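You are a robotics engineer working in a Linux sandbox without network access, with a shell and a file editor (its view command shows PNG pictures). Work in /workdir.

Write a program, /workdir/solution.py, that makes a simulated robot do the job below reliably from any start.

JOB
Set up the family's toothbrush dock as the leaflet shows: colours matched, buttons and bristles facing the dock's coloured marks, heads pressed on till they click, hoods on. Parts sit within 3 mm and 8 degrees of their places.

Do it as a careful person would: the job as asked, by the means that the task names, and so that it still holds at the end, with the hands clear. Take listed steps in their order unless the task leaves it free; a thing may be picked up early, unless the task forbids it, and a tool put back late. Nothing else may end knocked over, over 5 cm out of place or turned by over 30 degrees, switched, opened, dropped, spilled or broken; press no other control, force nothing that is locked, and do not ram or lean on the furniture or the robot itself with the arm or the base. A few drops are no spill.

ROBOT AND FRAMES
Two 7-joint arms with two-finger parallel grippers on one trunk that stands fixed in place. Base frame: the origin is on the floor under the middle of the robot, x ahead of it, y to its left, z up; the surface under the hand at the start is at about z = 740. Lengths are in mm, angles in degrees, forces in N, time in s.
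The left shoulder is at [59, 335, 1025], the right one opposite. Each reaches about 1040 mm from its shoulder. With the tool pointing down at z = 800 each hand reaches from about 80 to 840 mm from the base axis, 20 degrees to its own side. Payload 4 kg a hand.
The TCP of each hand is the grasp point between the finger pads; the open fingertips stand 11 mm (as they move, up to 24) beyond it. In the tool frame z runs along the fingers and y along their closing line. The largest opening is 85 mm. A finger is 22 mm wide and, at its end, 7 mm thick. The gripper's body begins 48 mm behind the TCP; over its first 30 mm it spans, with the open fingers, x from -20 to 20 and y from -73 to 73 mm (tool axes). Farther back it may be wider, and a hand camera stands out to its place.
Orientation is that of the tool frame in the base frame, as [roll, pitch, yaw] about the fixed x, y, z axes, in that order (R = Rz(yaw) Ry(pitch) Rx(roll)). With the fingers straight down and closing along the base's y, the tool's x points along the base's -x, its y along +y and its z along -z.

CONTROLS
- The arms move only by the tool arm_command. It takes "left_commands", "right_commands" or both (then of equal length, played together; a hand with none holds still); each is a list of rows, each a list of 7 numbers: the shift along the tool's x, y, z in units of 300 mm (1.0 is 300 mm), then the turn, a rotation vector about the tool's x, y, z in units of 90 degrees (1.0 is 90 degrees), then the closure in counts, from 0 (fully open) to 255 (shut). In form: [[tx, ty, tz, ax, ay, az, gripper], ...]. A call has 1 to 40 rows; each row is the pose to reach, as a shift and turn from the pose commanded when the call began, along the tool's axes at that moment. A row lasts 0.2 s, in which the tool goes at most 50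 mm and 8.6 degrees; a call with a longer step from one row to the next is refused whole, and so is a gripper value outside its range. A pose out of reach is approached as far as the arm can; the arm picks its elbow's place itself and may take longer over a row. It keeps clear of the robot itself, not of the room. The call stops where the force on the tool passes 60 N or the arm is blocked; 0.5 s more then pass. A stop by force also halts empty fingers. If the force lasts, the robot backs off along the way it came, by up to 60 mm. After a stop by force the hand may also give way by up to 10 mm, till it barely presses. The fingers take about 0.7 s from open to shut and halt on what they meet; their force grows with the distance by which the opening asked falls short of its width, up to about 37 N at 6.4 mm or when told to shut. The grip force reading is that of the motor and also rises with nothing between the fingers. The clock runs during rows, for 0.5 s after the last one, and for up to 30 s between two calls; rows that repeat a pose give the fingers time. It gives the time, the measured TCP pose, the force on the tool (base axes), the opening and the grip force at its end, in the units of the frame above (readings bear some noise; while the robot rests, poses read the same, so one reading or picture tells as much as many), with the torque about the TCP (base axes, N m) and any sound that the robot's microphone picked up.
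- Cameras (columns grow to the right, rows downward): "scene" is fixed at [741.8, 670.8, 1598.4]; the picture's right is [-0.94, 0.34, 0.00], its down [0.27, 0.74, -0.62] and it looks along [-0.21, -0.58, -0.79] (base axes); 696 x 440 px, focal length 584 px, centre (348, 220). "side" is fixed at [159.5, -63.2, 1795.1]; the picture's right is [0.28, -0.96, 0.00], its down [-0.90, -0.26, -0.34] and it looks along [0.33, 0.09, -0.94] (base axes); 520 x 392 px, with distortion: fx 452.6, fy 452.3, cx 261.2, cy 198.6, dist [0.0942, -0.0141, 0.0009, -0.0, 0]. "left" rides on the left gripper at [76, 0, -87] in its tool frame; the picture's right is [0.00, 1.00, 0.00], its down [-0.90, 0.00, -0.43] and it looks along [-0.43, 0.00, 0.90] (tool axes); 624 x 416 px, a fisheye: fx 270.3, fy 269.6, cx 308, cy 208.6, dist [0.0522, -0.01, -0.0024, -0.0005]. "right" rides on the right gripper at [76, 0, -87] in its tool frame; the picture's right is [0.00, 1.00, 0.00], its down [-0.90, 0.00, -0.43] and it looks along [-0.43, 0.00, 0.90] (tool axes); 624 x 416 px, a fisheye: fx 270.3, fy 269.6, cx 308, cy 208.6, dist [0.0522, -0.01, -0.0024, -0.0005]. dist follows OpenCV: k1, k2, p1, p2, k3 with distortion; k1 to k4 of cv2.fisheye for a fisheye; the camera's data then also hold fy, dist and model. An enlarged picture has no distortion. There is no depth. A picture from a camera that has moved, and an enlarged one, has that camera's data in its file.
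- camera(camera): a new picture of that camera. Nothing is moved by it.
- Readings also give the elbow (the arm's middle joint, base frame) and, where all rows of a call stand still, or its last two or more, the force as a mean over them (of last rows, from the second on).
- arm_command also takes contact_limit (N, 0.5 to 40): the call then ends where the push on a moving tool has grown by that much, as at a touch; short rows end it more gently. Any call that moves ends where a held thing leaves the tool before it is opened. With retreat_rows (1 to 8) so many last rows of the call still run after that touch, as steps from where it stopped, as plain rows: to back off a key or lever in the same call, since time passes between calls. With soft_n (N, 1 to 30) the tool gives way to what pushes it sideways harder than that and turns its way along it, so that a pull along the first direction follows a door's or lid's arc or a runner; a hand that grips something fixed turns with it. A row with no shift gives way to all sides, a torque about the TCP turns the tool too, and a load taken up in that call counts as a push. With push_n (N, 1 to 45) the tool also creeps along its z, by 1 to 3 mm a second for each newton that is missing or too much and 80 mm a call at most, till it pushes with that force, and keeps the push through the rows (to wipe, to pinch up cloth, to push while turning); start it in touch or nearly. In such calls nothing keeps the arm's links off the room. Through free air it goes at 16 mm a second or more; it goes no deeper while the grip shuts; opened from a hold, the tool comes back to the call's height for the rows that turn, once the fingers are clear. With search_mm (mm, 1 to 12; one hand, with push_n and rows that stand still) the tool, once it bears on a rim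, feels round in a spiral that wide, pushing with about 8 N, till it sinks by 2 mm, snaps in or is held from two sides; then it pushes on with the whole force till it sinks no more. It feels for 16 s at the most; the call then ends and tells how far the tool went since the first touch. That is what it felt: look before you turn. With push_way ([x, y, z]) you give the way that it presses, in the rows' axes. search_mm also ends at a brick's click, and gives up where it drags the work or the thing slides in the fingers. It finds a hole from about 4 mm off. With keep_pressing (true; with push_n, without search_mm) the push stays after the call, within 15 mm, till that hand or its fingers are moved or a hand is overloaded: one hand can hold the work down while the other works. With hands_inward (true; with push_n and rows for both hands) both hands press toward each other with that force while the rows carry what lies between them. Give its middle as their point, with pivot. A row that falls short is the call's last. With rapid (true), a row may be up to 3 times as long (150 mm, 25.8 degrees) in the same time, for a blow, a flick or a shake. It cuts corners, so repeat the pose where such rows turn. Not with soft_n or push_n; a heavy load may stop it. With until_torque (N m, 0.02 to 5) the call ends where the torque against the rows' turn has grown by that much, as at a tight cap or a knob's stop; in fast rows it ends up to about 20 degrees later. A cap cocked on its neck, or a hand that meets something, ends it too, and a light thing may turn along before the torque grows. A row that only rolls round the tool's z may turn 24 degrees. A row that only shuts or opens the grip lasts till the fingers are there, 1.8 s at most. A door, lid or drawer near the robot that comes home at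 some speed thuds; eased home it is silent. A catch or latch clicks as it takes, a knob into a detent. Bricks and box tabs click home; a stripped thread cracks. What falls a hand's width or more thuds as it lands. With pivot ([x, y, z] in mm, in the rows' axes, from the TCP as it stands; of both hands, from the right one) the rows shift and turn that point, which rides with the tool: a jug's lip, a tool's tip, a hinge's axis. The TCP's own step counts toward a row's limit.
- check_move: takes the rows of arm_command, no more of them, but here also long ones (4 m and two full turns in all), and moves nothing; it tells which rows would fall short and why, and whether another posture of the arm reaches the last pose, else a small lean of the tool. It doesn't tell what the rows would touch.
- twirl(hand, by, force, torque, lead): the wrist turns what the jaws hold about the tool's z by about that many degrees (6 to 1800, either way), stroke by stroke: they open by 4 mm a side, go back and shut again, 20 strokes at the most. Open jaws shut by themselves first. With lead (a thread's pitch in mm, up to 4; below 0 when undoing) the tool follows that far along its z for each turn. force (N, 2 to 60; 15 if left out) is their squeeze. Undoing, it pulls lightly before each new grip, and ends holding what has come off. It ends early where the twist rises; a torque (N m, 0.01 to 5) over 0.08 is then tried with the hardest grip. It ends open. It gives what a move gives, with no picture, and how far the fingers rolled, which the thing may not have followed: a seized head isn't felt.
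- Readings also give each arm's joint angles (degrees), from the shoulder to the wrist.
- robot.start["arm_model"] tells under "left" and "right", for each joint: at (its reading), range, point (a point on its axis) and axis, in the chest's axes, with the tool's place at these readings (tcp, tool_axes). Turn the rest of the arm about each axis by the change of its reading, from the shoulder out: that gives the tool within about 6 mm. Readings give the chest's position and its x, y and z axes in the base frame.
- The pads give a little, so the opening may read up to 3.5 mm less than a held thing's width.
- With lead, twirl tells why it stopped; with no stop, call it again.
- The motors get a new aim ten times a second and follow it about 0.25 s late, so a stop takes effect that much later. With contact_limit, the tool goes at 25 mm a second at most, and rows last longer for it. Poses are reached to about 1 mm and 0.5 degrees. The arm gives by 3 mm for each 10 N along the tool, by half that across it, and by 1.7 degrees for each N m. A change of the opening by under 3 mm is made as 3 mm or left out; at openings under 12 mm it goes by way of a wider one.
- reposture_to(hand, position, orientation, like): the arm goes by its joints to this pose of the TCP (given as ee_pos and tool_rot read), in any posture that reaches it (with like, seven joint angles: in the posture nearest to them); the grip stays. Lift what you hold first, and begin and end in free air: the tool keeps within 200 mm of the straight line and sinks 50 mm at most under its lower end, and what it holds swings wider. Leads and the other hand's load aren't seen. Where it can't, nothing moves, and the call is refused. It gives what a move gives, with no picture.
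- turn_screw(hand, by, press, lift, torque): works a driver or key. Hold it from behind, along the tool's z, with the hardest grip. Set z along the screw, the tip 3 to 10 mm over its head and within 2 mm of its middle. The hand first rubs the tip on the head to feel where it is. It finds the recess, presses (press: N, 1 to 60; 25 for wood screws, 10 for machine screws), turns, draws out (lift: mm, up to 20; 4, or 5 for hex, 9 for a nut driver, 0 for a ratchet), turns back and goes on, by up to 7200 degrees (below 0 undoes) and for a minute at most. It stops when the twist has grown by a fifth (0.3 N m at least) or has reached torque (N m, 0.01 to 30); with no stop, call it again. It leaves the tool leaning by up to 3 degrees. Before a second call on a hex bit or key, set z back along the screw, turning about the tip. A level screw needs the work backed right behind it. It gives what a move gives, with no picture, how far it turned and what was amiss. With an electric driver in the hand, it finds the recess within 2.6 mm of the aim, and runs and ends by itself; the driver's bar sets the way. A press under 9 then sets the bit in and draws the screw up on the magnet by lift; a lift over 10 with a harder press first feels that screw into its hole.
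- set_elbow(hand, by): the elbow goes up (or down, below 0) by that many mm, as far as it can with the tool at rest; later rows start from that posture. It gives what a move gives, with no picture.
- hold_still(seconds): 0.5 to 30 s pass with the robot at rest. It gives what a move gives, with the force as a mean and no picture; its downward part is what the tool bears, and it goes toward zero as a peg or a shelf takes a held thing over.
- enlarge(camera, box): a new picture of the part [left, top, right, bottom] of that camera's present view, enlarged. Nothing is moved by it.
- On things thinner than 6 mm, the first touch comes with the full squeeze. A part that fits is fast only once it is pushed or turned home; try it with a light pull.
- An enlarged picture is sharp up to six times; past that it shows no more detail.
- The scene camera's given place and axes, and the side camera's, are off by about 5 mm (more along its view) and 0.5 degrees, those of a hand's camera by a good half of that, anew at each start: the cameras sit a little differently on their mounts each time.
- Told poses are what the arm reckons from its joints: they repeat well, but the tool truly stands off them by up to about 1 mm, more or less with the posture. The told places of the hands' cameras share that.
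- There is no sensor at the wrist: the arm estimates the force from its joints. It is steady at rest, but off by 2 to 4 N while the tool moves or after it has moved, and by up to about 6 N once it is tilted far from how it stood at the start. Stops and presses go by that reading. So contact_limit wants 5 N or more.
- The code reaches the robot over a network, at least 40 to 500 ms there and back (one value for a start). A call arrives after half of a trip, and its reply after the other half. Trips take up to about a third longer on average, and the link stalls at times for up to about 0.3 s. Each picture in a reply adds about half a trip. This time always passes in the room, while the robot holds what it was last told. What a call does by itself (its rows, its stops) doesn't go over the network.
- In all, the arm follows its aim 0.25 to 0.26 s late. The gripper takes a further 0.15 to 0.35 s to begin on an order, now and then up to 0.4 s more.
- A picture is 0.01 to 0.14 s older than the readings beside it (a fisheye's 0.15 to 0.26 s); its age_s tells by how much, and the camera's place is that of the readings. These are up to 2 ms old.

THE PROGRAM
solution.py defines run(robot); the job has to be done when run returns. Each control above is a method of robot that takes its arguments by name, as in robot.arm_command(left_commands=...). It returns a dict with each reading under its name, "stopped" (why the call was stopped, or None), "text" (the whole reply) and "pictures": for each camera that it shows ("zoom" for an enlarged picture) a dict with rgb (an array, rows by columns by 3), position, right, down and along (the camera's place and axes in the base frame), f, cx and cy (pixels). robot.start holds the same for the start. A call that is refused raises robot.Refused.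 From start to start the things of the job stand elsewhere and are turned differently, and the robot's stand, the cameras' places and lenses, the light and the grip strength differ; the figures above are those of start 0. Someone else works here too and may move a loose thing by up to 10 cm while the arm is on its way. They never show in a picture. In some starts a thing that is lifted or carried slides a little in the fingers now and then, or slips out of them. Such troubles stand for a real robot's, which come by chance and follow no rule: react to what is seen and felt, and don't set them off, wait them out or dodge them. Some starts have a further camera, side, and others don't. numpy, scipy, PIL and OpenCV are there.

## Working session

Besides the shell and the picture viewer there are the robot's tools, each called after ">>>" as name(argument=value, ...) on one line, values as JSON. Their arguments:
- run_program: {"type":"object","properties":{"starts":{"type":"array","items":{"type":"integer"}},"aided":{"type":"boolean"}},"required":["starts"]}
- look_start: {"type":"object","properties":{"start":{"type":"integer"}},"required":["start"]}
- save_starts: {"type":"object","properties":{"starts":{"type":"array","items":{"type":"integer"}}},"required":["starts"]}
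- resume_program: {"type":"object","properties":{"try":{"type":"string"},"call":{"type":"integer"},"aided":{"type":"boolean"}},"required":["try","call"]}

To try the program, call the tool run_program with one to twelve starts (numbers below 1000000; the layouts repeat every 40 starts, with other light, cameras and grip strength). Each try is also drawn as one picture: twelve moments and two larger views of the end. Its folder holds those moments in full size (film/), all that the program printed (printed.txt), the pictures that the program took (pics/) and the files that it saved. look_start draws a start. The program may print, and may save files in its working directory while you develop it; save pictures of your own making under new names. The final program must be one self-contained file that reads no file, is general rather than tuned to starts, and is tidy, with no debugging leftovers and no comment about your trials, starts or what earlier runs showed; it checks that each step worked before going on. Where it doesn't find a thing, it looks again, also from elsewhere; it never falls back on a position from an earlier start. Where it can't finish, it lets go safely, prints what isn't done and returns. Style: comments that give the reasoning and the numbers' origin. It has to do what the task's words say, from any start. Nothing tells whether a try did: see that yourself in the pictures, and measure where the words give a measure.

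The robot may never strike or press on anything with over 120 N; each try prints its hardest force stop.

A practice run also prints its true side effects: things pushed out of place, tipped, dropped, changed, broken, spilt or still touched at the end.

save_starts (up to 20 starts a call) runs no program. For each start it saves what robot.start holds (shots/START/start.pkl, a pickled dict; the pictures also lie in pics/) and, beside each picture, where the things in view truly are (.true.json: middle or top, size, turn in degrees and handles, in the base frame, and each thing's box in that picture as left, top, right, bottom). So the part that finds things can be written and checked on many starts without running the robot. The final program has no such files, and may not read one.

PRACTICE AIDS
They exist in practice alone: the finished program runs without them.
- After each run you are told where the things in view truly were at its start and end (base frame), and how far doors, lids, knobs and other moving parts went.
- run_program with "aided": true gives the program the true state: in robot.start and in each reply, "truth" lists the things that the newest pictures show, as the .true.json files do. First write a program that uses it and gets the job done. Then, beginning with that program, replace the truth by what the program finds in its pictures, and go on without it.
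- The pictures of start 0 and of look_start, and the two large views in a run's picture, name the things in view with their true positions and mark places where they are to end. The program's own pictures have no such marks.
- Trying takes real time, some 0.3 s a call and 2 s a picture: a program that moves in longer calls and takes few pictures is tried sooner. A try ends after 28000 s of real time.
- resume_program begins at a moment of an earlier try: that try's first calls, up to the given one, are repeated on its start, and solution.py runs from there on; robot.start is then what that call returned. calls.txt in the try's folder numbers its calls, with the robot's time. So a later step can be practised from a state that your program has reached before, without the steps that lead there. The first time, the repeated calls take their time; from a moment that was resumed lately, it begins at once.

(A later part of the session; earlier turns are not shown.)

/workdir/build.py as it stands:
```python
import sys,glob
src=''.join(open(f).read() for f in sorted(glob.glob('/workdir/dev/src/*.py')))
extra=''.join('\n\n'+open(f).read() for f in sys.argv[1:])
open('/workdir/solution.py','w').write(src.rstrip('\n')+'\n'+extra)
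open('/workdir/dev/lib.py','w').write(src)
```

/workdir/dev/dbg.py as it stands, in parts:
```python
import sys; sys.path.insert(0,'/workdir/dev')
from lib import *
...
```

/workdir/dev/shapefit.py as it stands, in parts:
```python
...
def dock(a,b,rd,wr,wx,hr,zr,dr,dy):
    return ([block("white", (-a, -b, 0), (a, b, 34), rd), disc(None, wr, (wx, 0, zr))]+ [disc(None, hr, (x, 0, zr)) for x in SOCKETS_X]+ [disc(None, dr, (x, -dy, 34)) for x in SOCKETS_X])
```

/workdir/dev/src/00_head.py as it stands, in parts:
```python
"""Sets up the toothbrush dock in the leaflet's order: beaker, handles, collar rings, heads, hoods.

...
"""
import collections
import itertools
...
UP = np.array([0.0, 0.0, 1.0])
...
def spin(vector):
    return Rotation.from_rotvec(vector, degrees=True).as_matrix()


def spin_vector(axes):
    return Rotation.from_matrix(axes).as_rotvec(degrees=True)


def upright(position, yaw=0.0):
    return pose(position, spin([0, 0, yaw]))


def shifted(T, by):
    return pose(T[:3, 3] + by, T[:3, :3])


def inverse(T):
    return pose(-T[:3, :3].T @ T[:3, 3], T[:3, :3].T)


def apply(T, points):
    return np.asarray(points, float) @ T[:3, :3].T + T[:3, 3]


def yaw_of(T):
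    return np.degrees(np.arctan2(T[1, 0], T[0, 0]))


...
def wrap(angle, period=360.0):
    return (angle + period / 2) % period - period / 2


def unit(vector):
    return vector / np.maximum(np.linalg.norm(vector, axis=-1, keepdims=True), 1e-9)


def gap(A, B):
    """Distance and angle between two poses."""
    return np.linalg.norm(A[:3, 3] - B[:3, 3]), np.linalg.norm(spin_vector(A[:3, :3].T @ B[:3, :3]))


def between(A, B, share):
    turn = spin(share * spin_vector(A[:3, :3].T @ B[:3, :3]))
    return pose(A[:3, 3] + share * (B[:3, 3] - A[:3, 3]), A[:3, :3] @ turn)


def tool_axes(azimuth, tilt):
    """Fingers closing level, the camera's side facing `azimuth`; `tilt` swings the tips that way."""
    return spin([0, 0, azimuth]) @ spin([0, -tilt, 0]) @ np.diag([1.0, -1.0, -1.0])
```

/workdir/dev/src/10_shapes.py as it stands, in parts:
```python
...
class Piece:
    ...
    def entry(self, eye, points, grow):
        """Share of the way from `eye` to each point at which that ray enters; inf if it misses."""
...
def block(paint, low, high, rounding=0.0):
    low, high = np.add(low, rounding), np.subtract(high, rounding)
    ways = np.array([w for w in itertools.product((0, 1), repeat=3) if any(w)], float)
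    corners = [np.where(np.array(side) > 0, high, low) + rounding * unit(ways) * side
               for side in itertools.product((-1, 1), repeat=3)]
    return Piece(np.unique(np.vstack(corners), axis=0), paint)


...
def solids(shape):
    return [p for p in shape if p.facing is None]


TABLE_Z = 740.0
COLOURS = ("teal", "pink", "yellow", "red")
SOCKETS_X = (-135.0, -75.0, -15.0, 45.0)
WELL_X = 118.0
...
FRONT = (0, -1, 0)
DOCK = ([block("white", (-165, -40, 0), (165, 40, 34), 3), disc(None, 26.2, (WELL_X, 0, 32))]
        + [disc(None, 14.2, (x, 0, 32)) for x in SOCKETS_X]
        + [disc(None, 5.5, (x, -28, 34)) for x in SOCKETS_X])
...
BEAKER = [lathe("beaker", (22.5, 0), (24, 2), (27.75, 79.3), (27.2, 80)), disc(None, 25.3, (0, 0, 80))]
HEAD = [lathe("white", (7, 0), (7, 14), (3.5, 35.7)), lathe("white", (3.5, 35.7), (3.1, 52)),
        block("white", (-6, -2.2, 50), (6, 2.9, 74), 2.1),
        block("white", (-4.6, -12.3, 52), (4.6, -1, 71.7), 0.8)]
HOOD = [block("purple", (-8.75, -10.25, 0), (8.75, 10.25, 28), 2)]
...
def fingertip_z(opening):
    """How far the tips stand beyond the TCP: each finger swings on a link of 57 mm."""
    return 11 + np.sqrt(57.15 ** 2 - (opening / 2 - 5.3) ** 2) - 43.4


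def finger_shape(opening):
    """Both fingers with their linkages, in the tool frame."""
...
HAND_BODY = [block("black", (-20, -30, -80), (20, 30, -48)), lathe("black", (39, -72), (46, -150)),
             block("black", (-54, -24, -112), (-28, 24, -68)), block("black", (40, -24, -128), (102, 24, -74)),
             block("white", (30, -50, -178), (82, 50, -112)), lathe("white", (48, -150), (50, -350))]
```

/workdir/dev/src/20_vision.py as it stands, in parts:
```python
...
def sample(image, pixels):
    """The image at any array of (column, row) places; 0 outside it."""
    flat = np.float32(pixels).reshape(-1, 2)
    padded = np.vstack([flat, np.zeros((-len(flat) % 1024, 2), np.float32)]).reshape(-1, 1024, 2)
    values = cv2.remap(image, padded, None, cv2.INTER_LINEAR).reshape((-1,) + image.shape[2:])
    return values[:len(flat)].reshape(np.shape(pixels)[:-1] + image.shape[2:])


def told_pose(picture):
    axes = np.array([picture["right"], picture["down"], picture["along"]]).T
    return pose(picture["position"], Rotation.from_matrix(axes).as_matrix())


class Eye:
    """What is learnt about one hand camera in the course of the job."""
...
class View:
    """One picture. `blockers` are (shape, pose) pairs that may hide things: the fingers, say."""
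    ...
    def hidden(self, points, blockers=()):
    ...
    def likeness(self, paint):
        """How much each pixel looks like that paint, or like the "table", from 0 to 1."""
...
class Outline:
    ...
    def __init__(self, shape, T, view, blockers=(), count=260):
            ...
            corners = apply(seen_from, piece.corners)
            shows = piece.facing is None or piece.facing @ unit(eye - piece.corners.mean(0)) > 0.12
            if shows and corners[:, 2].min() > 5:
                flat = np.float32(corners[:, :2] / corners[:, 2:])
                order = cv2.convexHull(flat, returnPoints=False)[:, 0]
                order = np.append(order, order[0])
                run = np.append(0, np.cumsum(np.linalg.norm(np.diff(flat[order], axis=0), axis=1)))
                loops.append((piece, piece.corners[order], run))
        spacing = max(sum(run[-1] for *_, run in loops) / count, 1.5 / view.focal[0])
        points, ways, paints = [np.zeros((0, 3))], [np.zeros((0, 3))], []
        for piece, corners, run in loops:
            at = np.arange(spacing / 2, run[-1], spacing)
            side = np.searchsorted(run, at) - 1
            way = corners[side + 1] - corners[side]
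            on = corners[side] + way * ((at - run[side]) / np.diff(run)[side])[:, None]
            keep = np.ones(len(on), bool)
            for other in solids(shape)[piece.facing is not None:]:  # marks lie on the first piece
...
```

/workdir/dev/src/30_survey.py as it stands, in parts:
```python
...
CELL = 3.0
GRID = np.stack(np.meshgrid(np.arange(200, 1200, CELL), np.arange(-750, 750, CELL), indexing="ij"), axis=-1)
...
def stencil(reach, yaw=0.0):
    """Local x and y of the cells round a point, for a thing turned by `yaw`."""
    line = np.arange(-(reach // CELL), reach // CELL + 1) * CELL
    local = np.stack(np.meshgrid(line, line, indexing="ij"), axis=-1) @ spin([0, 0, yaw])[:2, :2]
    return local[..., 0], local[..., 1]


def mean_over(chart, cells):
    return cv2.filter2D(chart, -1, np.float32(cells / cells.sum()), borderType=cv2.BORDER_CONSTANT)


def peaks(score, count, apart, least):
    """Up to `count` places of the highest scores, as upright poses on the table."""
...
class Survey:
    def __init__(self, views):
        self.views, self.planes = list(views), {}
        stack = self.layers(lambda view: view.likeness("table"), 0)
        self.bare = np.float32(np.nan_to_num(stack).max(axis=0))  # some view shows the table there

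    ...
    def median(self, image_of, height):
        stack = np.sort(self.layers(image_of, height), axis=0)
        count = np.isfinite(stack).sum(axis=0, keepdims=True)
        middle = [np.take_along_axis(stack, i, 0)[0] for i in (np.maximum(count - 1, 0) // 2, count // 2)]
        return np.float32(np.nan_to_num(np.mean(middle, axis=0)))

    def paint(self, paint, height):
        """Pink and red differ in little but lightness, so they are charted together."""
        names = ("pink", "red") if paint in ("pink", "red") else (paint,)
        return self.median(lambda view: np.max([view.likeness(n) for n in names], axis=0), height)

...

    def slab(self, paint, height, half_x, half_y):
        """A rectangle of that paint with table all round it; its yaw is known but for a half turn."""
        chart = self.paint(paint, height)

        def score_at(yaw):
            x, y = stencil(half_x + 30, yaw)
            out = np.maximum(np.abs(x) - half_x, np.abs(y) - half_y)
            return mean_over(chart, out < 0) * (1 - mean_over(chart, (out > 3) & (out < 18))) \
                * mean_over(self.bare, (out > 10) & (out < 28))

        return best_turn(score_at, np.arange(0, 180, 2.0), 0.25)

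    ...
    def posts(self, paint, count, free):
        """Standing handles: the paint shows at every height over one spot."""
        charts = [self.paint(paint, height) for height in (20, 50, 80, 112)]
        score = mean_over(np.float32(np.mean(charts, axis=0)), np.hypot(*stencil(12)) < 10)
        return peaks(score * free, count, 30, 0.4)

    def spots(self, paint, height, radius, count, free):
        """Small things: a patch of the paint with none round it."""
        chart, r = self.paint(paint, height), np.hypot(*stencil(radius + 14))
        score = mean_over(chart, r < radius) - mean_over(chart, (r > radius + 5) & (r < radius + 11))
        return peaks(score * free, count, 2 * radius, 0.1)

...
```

View /tmp/m.png

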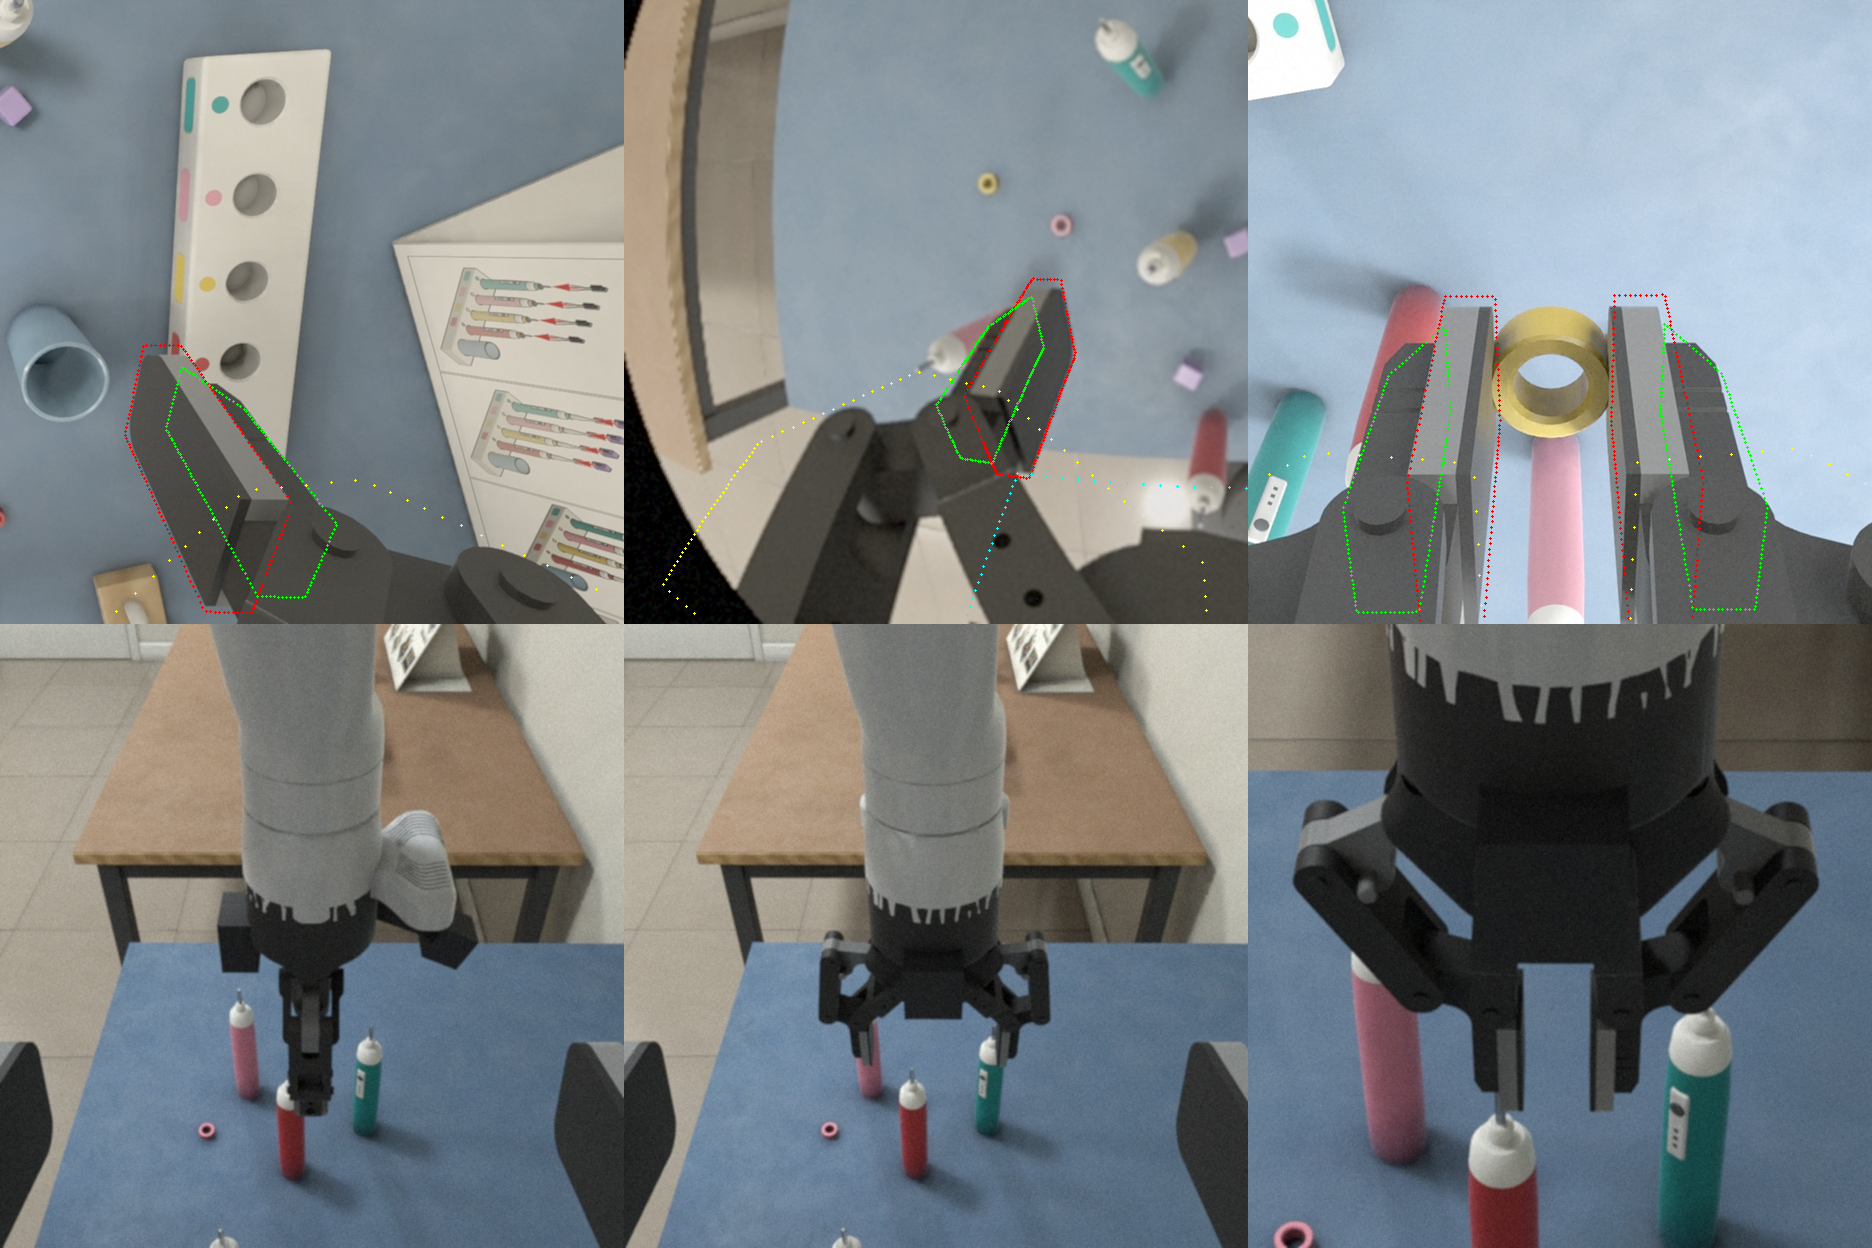

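```bash
cd /workdir && python3 - <<'E'
s=open('dev/src/20_vision.py').read()
s=s.replace("spacing = max(sum(run[-1] for *_, run in loops) / count, 1.5 / view.focal[0])",
"length = min(sum(run[-1] for *_, run in loops), 2000 / view.focal[0])  # what a picture holds\n        spacing = max(length / count, 1.5 / view.focal[0])")
s+='''def panel_yaw(colour, T, view, blockers):
    """The yaw of the handle at T from its white panel, or None if the view doesn't show it."""
    turns = np.arange(0, 360, 3.0)
    outward = np.array([spin([0, 0, a]) @ FRONT for a in turns])

    def painted(heights):
        points = apply(T, 13.7 * outward[:, None] + np.outer(heights, UP)).reshape(-1, 3)
        like = sample(view.likeness(colour), view.pixels(points))
        return np.where(view.hidden(points, blockers), 0.5, like).reshape(len(turns), -1).mean(axis=1)

    # A highlight runs the whole length of the body, while the panel has paint above and below it.
    bare = painted([55, 60, 65, 115, 119]) - painted([73, 79, 84, 90, 94, 107])
    towards = unit((apply(inverse(T), view.pose[:3, 3]) * (1, 1, 0)))
    score = ndimage.uniform_filter1d(bare * (outward @ towards > 0.2), 13, mode="wrap")  # 39 degrees wide
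    return turns[score.argmax()] if score.max() > 0.35 else None


'''
open('dev/src/20_vision.py','w').write(s)
s=open('dev/src/30_survey.py').read()
s=s.replace('''        score = mean_over(np.float32(np.mean(charts, axis=0)), np.hypot(*stencil(12)) < 10)
        return peaks(score * free, count, 30, 0.4)''','''        chart, r = np.float32(np.mean(charts, axis=0)), np.hypot(*stencil(30))
        score = mean_over(chart, r < 12) - 0.7 * mean_over(chart, (r > 15) & (r < 27))
        return peaks(score * free, count, 35, 0.2)''')
s=s.replace('''        return self.median(lambda view: np.max([view.likeness(n) for n in names], axis=0), height)''','''        if (names, height) not in self.charts:
            self.charts[names, height] = self.median(
                lambda view: np.max([view.likeness(name) for name in names], axis=0), height)
        return self.charts[names, height]''').replace("self.views, self.planes = list(views), {}","self.views, self.planes, self.charts = list(views), {}, {}")
s=s.replace("peaks(score * free, count, 2 * radius, 0.1)","peaks(score * free, count, 2.5 * radius, 0.1)")
s=s.replace('''    def slab(''','''    def table(self):
        """The cells within the table's outline."""
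        _, labels = cv2.connectedComponents(np.uint8(ndimage.binary_opening(self.bare > 0.5, iterations=3)))
        largest = np.bincount(labels[labels > 0]).argmax()
        outline = cv2.convexHull(cv2.findNonZero(np.uint8(labels == largest)))
        return cv2.fillConvexPoly(np.zeros(labels.shape, np.uint8), outline, 1) > 0

    def slab(''')
open('dev/src/30_survey.py','w').write(s)
s=open('dev/src/10_shapes.py').read()
s=s.replace('block("black", (-54, -24, -112), (-28, 24, -68))','block("black", (-54, -27, -112), (-28, 27, -62))')
open('dev/src/10_shapes.py','w').write(s)
E
cat > dev/src/40_arm.py <<'E'
# ---------------------------------------------------------------------------------------------
# One arm with its gripper and camera
# ---------------------------------------------------------------------------------------------

UPPER_ARM, FOREARM, WRIST_TO_TCP = 421.0, 314.6, 309.5  # from robot.start["arm_model"]
CAMERA = pose((76, 0, -87), spin([0, -25.45, 0]) @ spin([0, 0, 90]))  # in the tool frame
PARK = np.array([400.0, 480.0, 1030.0])  # the left hand's; the right one's is its mirror image


class Setback(Exception):
    """A step didn't work out; the job looks at things again and tries anew."""


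def beyond(value, limit, scale):
    return (max(value - limit, 0) / scale) ** 2


def attitude(T):
    """The azimuth and tilt that tool_axes takes, for a tool that closes about level."""
    azimuth = np.degrees(np.arctan2(T[0, 1], -T[1, 1]))
    return azimuth, np.degrees(np.arctan2(T[:3, 2] @ spin([0, 0, azimuth])[:, 0], -T[2, 2]))


class Arm:
    def __init__(self, robot, side):
        self.robot, self.side, self.sign = robot, side, 1 if side == "left" else -1
        self.shoulder = np.array([60, 330 * self.sign, robot.start["chest position"][2]])
        self.park = pose(PARK * (1, self.sign, 1), tool_axes(0, 0))
        self.eye = Eye()
        self.lens = View(robot.start["pictures"][side], self.eye)
        # The told camera and the told tool differ by a slowly changing shift of about 1 mm. All
        # poses here go by the camera, since it does the measuring.
        self.shift = np.zeros(3)
        self.read(robot.start)
        self.shift = (self.lens.told @ inverse(CAMERA))[:3, 3] - self.pose[:3, 3]
        self.commanded = self.reading
        self.asked_opening = self.opening
        self.load = self.held = None  # the thing in the fingers, and its pose in the tool frame

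    def read(self, reply):
        axes = Rotation.from_euler("xyz", reply[self.side + "_tool_rot"], degrees=True).as_matrix()
        self.reading = pose(reply[self.side + "_ee_pos"], axes)
        self.opening = reply[self.side + "_grip_width"]
        self.joints = np.array(reply[self.side + "_joint angles"])
        self.force = np.array(reply[self.side + "_wrist_force"])

    @property
    def pose(self):
        return shifted(self.reading, self.shift)

    @property
    def aim(self):
        """The pose last commanded, from which the next rows count."""
        return shifted(self.commanded, self.shift)

    def wrist(self, T):
        return T[:3, 3] - WRIST_TO_TCP * T[:3, 2] - self.shoulder

    def strain(self, T):
        """0 for an easy pose, growing as joints near their ends, inf out of reach (elbow up)."""
        wrist = self.wrist(T)
        span = np.linalg.norm(wrist)
        other = PARK[:2] * (1, -self.sign)
        room = min(np.linalg.norm(p[:2] - other) for p in (T[:3, 3], wrist + self.shoulder))
        if not 290 < span < 725 or room < 240 or wrist[0] < 60:
            return np.inf
        out = wrist / span
        normal = unit(np.cross(UP, out))
        along = (UPPER_ARM ** 2 - FOREARM ** 2 + span ** 2) / (2 * span)
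        elbow = along * out + np.sqrt(UPPER_ARM ** 2 - along ** 2) * np.cross(out, normal)
        forearm = (wrist - elbow) / FOREARM
        hinge = unit(np.cross(forearm, T[:3, 2]))
        rise, twist, bend, roll = np.degrees(np.arccos(np.clip(
            [elbow @ np.cross(normal, UP) / UPPER_ARM, hinge @ normal, forearm @ T[:3, 2], -hinge @ T[:3, 1]],
            -1, 1)))
        if bend > 114 or twist > 130 or roll > 168:  # the wrist's joints end at 117 and 175
            return np.inf
        return (beyond(span, 640, 40) + beyond(380, span, 45) + beyond(bend, 98, 8) + beyond(35, bend, 12)
                + beyond(twist, 70, 25) + beyond(roll, 115, 25) + beyond(rise, 80, 12) + beyond(330, room, 60))

    def rows(self, poses, opening):
        closure = int(round(np.interp(opening, (0, 18.5, 52, 85), (255, 200, 100, 0))))  # as measured
        steps = [inverse(self.aim) @ T for T in poses]
        return {self.side + "_commands": [[*(T[:3, 3] / 300).tolist(), *(spin_vector(T[:3, :3]) / 90).tolist(),
                                           closure] for T in steps]}

    def can_follow(self, path):
        keep = np.unique(np.linspace(0, len(path) - 1, 40).round().astype(int))
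        try:
            reply = self.robot.check_move(**self.rows([path[i] for i in keep], self.asked_opening))
        except self.robot.Refused:
            return False
        return "fall short" not in reply["text"]

    def move(self, path, step=45.0, rest=2, **options):
        """Goes through the poses. Returns the last reply, whose "stopped" tells of an early end."""
        poses = [self.aim]
        for T in path:
            start, (distance, angle) = poses[-1], gap(poses[-1], T)
            count = int(max(distance / step, angle / 6.5)) + 1
            poses += [between(start, T, (i + 1) / count) for i in range(count)]
        poses = poses[1:] + poses[-1:] * rest
        while poses:
            # Rotation vectors wrap at a half turn, so one call stays well short of that.
            count = len(list(itertools.takewhile(lambda T: gap(self.aim, T)[1] < 120, poses[:40])))
            part, poses = poses[:count], poses[count:]
            before = self.aim
            reply = self.robot.arm_command(**self.rows(part, self.asked_opening), **options)
            self.read(reply)
            # The tool lands some 0.3 mm off its aim, anew each time, so short moves are averaged.
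            distance, angle = gap(part[-1], self.pose)
            astray = reply["stopped"] or distance > 2.5 or angle > 1.5
            trust = 1.0 if astray or gap(before, part[-1])[0] > 150 else 0.35
            self.commanded = shifted(between(part[-1], self.pose, trust), -self.shift)
            if reply["stopped"] or (poses and (distance > 25 or angle > 8)):
                break
        return reply

    def go(self, path):
        """A move through free air, which has to arrive."""
        reply = self.move(path)
        self.check_load()
        distance, angle = gap(self.pose, path[-1])
        if reply["stopped"] or distance > 4 or angle > 2.5:
            raise Setback(f"the {self.side} hand didn't get where it was sent")

    def feel(self, path, limit=7.0, step=3.0):
        """A slow move that ends at a touch. The force reading wanders by 4 N, hence the limit."""
        return self.move(path, step=step, rest=1, contact_limit=limit)

    def grip(self, opening):
        self.asked_opening = float(np.clip(opening, 0, 85))
        self.move([], rest=4)

    def check_load(self):
        """The fingers are asked to shut further than their load lets them, so a loss shows."""
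        if self.load and self.opening < self.load.gripped_at - 1.8:
            thing, self.load = self.load, None
            thing.lose(self.pose @ self.held)
            raise Setback(f"the {thing} slipped out of the fingers")

    def view_of(self, picture):
        tool = told_pose(picture) @ inverse(CAMERA)
        self.shift += 0.4 * (tool[:3, 3] - self.pose[:3, 3])
        return View(picture, self.eye, [(finger_shape(self.opening) + HAND_BODY[:1], tool)])

    def look(self):
        return self.view_of(self.robot.camera(camera=self.side)["pictures"][self.side])

    def zoom(self, points, border):
        """An enlarged picture that shows the points with `border` mm round them."""
        camera = self.pose @ CAMERA @ self.eye.mount
        pixels = self.lens.pixels(np.reshape(points, (-1, 3)), camera)
        nearest = np.linalg.norm(np.reshape(points, (-1, 3)) - camera[:3, 3], axis=1).min()
        size = np.array(self.lens.rgb.shape[1::-1])
        half = np.clip(np.ptp(pixels, axis=0).max() / 2 + border * self.lens.focal[0] / nearest, 40, 170)
        middle = np.clip((pixels.min(axis=0) + pixels.max(axis=0)) / 2, half, size - half)
        box = [int(v) for v in (*(middle - half), *(middle + half))]
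        return self.view_of(self.robot.enlarge(camera=self.side, box=box)["pictures"]["zoom"])


E
cat > dev/src/50_plan.py <<'E'
# ---------------------------------------------------------------------------------------------
# The things, the room they make up, and planning in it
# ---------------------------------------------------------------------------------------------

# grip_z:   height of the grip on the part; the pads reach at most `grip_depth` lower. That keeps
#           them off a handle's button and, with a ring, off the table.
# faces:    (azimuth of the hand, y of the grip's middle, width) for a part that isn't round.
# width:    of a round part. squeeze: how far the asked opening falls short of the width.
# period:   the turn about its axis after which it fits the same; 0 if any turn does.
# seat:     its foot when in place, from the socket's middle at table height.
# entry:    how far above its seat it first meets what takes it.
Kind = collections.namedtuple("Kind", "name height grip_z grip_depth faces width squeeze period seat entry")
BEAKERS = Kind("beaker", 80, 75, 13, None, 55.5, 4, 0, (0, 0, 22), 12)
HANDLES = Kind("handle", 169, 117, 11, None, 26.5, 9, 360, (0, 0, 9), 25)
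RINGS = Kind("collar ring", 8, 6, 4.3, None, 17.2, 5, 0, (0, 0, 148.8), 29)
HEADS = Kind("head", 74, 63, 9, ((90, 0.3, 12), (270, 0.3, 12), (0, -4.7, 15.2), (180, -4.7, 15.2)),
             None, 9, 360, (0, 0, 158), 20)
HOODS = Kind("hood", 28, 17, 10, ((90, 0, 17.5), (270, 0, 17.5), (0, 0, 20.5), (180, 0, 20.5)),
             None, 4.5, 180, (0, -4.8, 207), 25)
STEPS = (BEAKERS, HANDLES, RINGS, HEADS, HOODS)
TILTS = (-30, -15, 0, 10, 20, 30, 38, 46, 54, 62)
AZIMUTHS = np.arange(0, 360, 15.0)


def shape_of(kind, colour):
    if kind in (HANDLES, RINGS):
        return (handle_shape if kind is HANDLES else ring_shape)(colour)
    return {BEAKERS: BEAKER, HEADS: HEAD, HOODS: HOOD}[kind]


def surface(shape, spacing):
    """Points all over a shape, about `spacing` apart."""
    points = []
    for piece in solids(shape):
        for corners in piece.corners[ConvexHull(piece.corners).simplices]:
            n = int(np.linalg.norm(corners - np.roll(corners, 1, axis=0), axis=1).max() / spacing) + 1
            mix = np.array([(i, j, n - i - j) for i in range(n + 1) for j in range(n + 1 - i)]) / n
            points.append(mix @ corners)
    points = np.vstack(points)
    return points[np.unique((points / (0.6 * spacing)).round(), axis=0, return_index=True)[1]]


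@functools.lru_cache(None)
def hand_points(opening):
    fingers = finger_shape(opening)
    corners = [piece.corners for piece in fingers]
    return np.vstack([*corners, surface(fingers[:4], 4), surface(fingers[4:], 7), surface(HAND_BODY, 11)])


class Body:
    """Something that stands in the room."""

    def __init__(self, shape, T):
        self.shape, self.pose, self.reliefs = shape, T, {}

    def relief(self, margin):
        """The cells that it covers when grown by `margin`, and the height of its top there."""
        key = margin, self.pose.tobytes()
        if key not in self.reliefs:
            local = np.vstack([piece.corners for piece in self.shape])
            corners = apply(self.pose, local)[:, :2]
            cells = np.nonzero(((GRID > corners.min(0) - 2 * margin) & (GRID < corners.max(0) + 2 * margin)).all(-1))
            sky = self.pose[:3, 3] + 1e5 * UP
            floor = np.column_stack([GRID[cells], np.full(len(cells[0]), TABLE_Z)])
            back = inverse(self.pose)
            share = np.min([piece.entry(apply(back, sky), apply(back, floor), margin)
                            for piece in solids(self.shape)], axis=0)
            self.reliefs[key] = cells, sky[2] + share * (TABLE_Z - sky[2])
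        return self.reliefs[key]


class Part(Body):
    def __init__(self, kind, colour, T):
        super().__init__(shape_of(kind, colour), T)
        self.kind, self.colour = kind, colour
        self.points = surface(self.shape, 6)
        self.socket = None  # its x on the dock once it is in place
        self.lost = False
        self.yaw_known = kind is not HANDLES
        self.gripped_at = None

    def __str__(self):
        return f"{self.colour} {self.kind.name}" if self.colour else self.kind.name

    def lose(self, last_seen):
        self.lost, self.socket, self.pose = True, None, last_seen
        self.yaw_known = self.kind is not HANDLES

    def grasp(self, face, tilt):
        """The tool pose that takes the part by this face, and the width between the pads."""
        azimuth, middle, width = face
        point = apply(self.pose, (0, middle, self.kind.grip_z))
        # The grip's point lies `depth` over the pads' lowest corner and as far within them as can be.
        depth = min(self.kind.grip_depth, point[2] - TABLE_Z - 1.7)
        sine, cosine = np.sin(np.radians(abs(tilt))), np.cos(np.radians(tilt))
        from_side = min(11, 0.5 * depth / max(sine, 1e-6))
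        from_tip = (depth - from_side * sine) / cosine
        on_pad = np.sign(tilt) * (from_side - 11), 0, fingertip_z(width) - from_tip
        axes = tool_axes(yaw_of(self.pose) + azimuth, tilt)
        return pose(point - axes @ on_pad, axes), width

    def faces(self):
        return self.kind.faces or [(azimuth, 0, self.kind.width) for azimuth in AZIMUTHS]


def lift(ground, T, points):
    """How far the tool at T has to rise for its points to clear the ground."""
    world = apply(T, points)
    cells = np.clip(((world[:, :2] - GRID[0, 0]) / CELL).round().astype(int), 0, np.array(ground.shape) - 1)
    return (ground[cells[:, 0], cells[:, 1]] - world[:, 2]).max()


Plan = collections.namedtuple("Plan", "cost arm part face tilt spare goal")


class Room:
    """Heights over the table's cells. Nothing overhangs, so from a free pose the way up is free."""

    def __init__(self):
        self.bodies = []
        self.table = np.ones(GRID.shape[:2], bool)
        self.walls = ~self.table

    def set_table(self, table):
        """Walls may stand close round the table, except on the robot's side."""
        self.table = table
        self.walls = ~ndimage.binary_dilation(table, iterations=int(45 / CELL))
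        self.walls &= (GRID[..., 0] > 500) | (np.abs(GRID[..., 1]) > 600)

    def ground(self, margin, without=(), floor=0.8):
        chart = np.where(self.walls, 3000.0, TABLE_Z + floor)
        for body in self.bodies:
            if body not in without and not getattr(body, "lost", False):
                cells, top = body.relief(margin)
                chart[cells] = np.maximum(chart[cells], top)
        return chart

    def route(self, arm, start, end, points, margin=22, without=()):
        """Up, across and down. The wrist swings about the shoulder, so it stays within reach, and
        the hand turns the way that its last joint allows."""
        ground = self.ground(margin, without, floor=margin)
        ends = []
        for T in start, end:
            wrist, (azimuth, tilt) = arm.wrist(T), attitude(T)
            bearing = np.degrees(np.arctan2(wrist[1], wrist[0]))
            ends.append([bearing, np.hypot(*wrist[:2]), wrap(azimuth - bearing), tilt, T[2, 3]])
        if gap(start, arm.pose)[0] < 5:
            ends[0][2] = wrap(ends[0][2] + arm.sign * arm.joints[6]) - arm.sign * arm.joints[6]
        change = np.abs(np.subtract(*ends))
        count = int(max(gap(start, end)[0] / 20, change[0] / 2.5, change[2:4].max() / 5)) + 2
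        path = []
        for bearing, radius, roll, tilt, z in np.linspace(*ends, count):
            axes = tool_axes(bearing + roll, tilt)
            place = arm.shoulder + radius * spin([0, 0, bearing])[:, 0] + WRIST_TO_TCP * axes[:, 2]
            path.append(pose((*place[:2], z), axes))
        need = np.array([T[2, 3] + max(lift(ground, T, points), 0) for T in path])
        if need.max() > 1300:
            raise Setback("no way round the walls")
        apart = np.abs(np.subtract.outer(np.arange(count), np.arange(count)))
        heights = (need - 12 * np.maximum(apart - 1, 0)).max(axis=1)  # an even ramp over each obstacle
        path = [shifted(T, (z - T[2, 3]) * UP) for T, z in zip(path, heights)]
        # Rows may be twice as long as these samples. A repeated pose keeps a corner from being cut.
        return path[:1] + path[:-1:2] + path[-1:] * 2 + [end]

    def pose_costs(self, without):
        """A function that prices a tool pose by the arm's strain and the hand's clearance."""
        grounds = [(self.ground(margin, without), price) for margin, price in ((12, 1), (6, 4), (2.5, np.inf))]
        memo = {}

        def cost(arm, T, opening, rise):
            key = arm.side, round(opening), T.round(2).tobytes()
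            if key not in memo:
                total = 0.5 * (arm.strain(T) + arm.strain(shifted(T, rise * UP)))
                for ground, price in grounds:
                    if total == np.inf or lift(ground, T, hand_points(round(opening))) <= 0:
                        break
                    total += price
                memo[key] = total
            return memo[key]

        return cost

    def picks(self, arms, part):
        """Every way to take the part, as (cost, arm, face, tilt, spare opening, pose in the hand)."""
        cost, found = self.pose_costs([part]), []
        for arm, face, tilt in itertools.product(arms, part.faces(), TILTS):
            tool, width = part.grasp(face, tilt)
            # A tilt of 20 lets the camera look nearly down on the part and still see its foot.
            liking = ((tilt - (10 if part.kind is RINGS else 20)) / 25) ** 2 + (face[1] < -1)
            total, spare = min((cost(arm, tool, width + spare, 70) + price, spare)
                               for spare, price in ((16, 0), (9, 1.5)))
            if total < np.inf:
                found.append((total + liking, arm, face, tilt, spare, inverse(tool) @ part.pose))
        return found

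    def plans(self, part, picks, goal, period, without=(), spent=None):
        """The ways to bring the part to `goal` turned by any multiple of `period`, best first."""
        cost, found = self.pose_costs([part, *without]), []
        goals = [goal @ upright((0, 0, 0), a) for a in np.arange(0, 360, period or 15.0)]
        for price, arm, face, tilt, spare, held in picks:
            back = inverse(held)
            for T in goals:
                total = price + cost(arm, T @ back, face[2] + 9, part.kind.entry + 25)
                if total < np.inf:
                    found.append(Plan(total, arm, part, face, tilt, spare, T))
        return sorted(found, key=lambda plan: plan.cost)

    def free_spots(self, part):
        """Places on the table with room all round, which both hands may reach."""
        free = self.table & (self.ground(2.5, [part]) < TABLE_Z + 2)
        room = np.minimum(ndimage.distance_transform_edt(free) * CELL, 90)
        spots = []
        for x, y in itertools.product((470, 600), (-200, 0, 200)):
            spots += peaks(room - 0.2 * np.hypot(*(GRID - (x, y)).transpose(2, 0, 1)), 1, 0, 22)
        return spots

    def relays(self, arms, part, picks, goal, without):
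        """Ways to set the part down on the table so that a second grip gets it to `goal`."""
        stand_in, found = copy.copy(part), []
        home = self.pose_costs([part, *without])
        goals = [goal @ upright((0, 0, 0), a) for a in np.arange(0, 360, part.kind.period or 15.0)]
        for spot in self.free_spots(part):
            cost, first = self.pose_costs([part]), {}
            for plan in self.plans(part, picks, spot, 15.0):
                first.setdefault(round(yaw_of(plan.goal)), plan)
            for plan in first.values():
                stand_in.pose, second = plan.goal, np.inf
                for arm, face, tilt in itertools.product(arms, part.faces(), TILTS[2:]):
                    tool, width = stand_in.grasp(face, tilt)
                    there = cost(arm, tool, width + 16, 70)
                    if there < second:
                        grip = inverse(plan.goal) @ tool
                        second = min([second] + [there + home(arm, T @ grip, width + 9, part.kind.entry + 25)
                                                 for T in goals])
                found.append(plan._replace(cost=plan.cost + second))
                if not part.kind.period:
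                    break
        return sorted((plan for plan in found if plan.cost < np.inf), key=lambda plan: plan.cost)

    def vantage(self, arm, points, cameras, attitudes=None):
        """A free tool pose whose camera shows the points; `cameras` are (price, place) pairs."""
        ground, hand = self.ground(22, floor=22), hand_points(85)
        if arm.load:
            hand = np.vstack([hand, apply(arm.held, arm.load.points)])
        found, now = [], attitude(arm.pose)[0]
        for azimuth, tilt in attitudes or itertools.product(AZIMUTHS, (0, 15, 30, 45)):
            axes = tool_axes(azimuth, tilt)
            for price, camera in cameras:
                T = pose(camera - axes @ CAMERA[:3, 3], axes)
                seen = apply(inverse(T @ CAMERA), points)
                across, down = (seen[:, :2] / np.maximum(seen[:, 2:], 1)).T
                # The fingertips stand at 0.2 below the picture's middle.
                if np.abs(across).max() < 0.7 and down.min() > -0.7 and down.max() < 0.17:
                    found.append((price + arm.strain(T) + abs(wrap(azimuth - now)) / 120, T))
        found.sort(key=lambda entry: entry[0])
        return next(((cost, T) for cost, T in found if cost < np.inf and lift(ground, T, hand) <= 0), None)


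E
sed -i 's/^import collections/import collections\nimport copy\nimport functools/' dev/src/00_head.py; python3 build.py
cat > dev/world.py <<'E'
# offline world from the saved truth, for testing the planner
from dbg import *
class FakeRobot:
    def __init__(s,n): s.start=pickle.load(open(f'/workdir/shots/{n}/start.pkl','rb'))
def truth(n):
    T={}
    for f in glob.glob(f'/workdir/shots/{n}/pics/*.true.json'):
        d=json.load(open(f))
        for t in (d if isinstance(d,list) else d.get('things',d.get('truth'))): T[(t['name'],tuple(t['centre']))]=t
    return list(T.values())
E
cat > /tmp/pl.py <<'E'
import sys; sys.path.insert(0,'/workdir/dev')
from world import *
print(np.round(CAMERA,3))
for n in map(int,sys.argv[1:]):
    rb=FakeRobot(n); arms=[Arm(rb,'left'),Arm(rb,'right')]; room=Room(); parts=[]; dock=None; hs=[]
    for t in truth(n):
        T=upright([*t['centre'][:2],740],t['yaw']); nm=t['name']
        if 'dock' in nm: dock=Body(DOCK,T)
        elif 'head' in nm: hs.append(T@pose((0,3,16)))
        else:
            k=BEAKERS if 'beaker' in nm else HANDLES if 'handle' in nm else RINGS if 'ring' in nm else HOODS
            parts.append(Part(k,nm.split()[0] if k in(HANDLES,RINGS) else None,T))
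    if dock is None: continue
    if len(hs)==2:
        hs.sort(key=lambda T:-T[1,3]); parts+=[Part(HEADS,None,hs[0]@pose((50*i,0,0))) for i in range(4)]
    room.bodies=[dock]+parts; o=[]; t0=time.time()
    far=lambda x:-min(np.linalg.norm(apply(dock.pose,(x,0,0))[:2]-a.shoulder[:2]) for a in arms)
    for k in STEPS:
        o.append('|')
        for x in ([WELL_X] if k is BEAKERS else sorted(SOCKETS_X,key=far)):
            goal=dock.pose@pose(np.add(k.seat,(x,0,0))); stack=[p for p in parts if p.socket==x]
            c=[p for p in parts if p.kind is k and p.socket is None and (p.colour is None or p.colour==COLOURS[SOCKETS_X.index(x)])]
            if not c: continue
            P=[(p,room.picks(arms,p)) for p in c]
            pl=sorted([q for p,pk in P for q in room.plans(p,pk,goal,k.period,stack)[:1]],key=lambda q:q.cost)
            if pl and pl[0].cost<9: q=pl[0]; o.append(f'{q.arm.side[0]}{q.tilt}{"b" if q.face[1]<-1 else ""}:{q.cost:.0f}')
            else:
                p,pk=min(P,key=lambda e:min([f[0] for f in e[1]],default=99)); r=room.relays(arms,p,pk,goal,stack)
                o.append(f'[{pl[0].cost if pl else 999:.0f}>{r[0].cost if r else 999:.0f}]'); q=Plan(0,0,p,0,0,0,goal)
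            q.part.pose=goal; q.part.socket=x
    print(n,np.round(dock.pose[:2,3]),round(yaw_of(dock.pose)),' '.join(o),round(time.time()-t0))
E
python3 /tmp/pl.py 0 6 & python3 /tmp/pl.py 13 1; wait
```

```text
[[  0.    -0.9   -0.43  76.  ]
 [  1.     0.     0.     0.  ]
 [  0.    -0.43   0.9  -87.  ]
 [  0.     0.     0.     1.  ]]
13 [781.  73.] 7 | r46:4 | l38:1 l30:0 l20:1 l20:0 | l30:1 l30:1 l20:0 l10:0 | l46b:2 l38b:3 r30b:3 r20b:2 | r46:2 r38:1 l38:1 l20:0 5
1 [ 636. -258.] 82 | r20:0 | l38:3 r30:0 l54:7 [999>0] | r10:0 r10:0 r10:0 r10:0 | r20b:1 r20b:1 r10b:1 r20b:1 | r20:0 r20:0 r10:0 r0:1 8
[[  0.    -0.9   -0.43  76.  ]
 [  1.     0.     0.     0.  ]
 [  0.    -0.43   0.9  -87.  ]
 [  0.     0.     0.     1.  ]]
0 [569.  56.] -90 | r20:0 | l20:0 l20:0 l10:0 l20:0 | l10:0 l10:0 l10:0 l0:0 | r10:0 r10:1 r30b:2 r30b:2 | l20:0 r20:0 l10:0 l20:0 6
6 [881. 132.] -12 | l54:6 | l46:4 l38:1 [13>0] l30:0 | l46:4 l38:2 l30:2 l20:0 | l46b:3 l38b:2 l30b:1 l30b:2 | l46:3 l38:2 l30:1 l20:1 7
```

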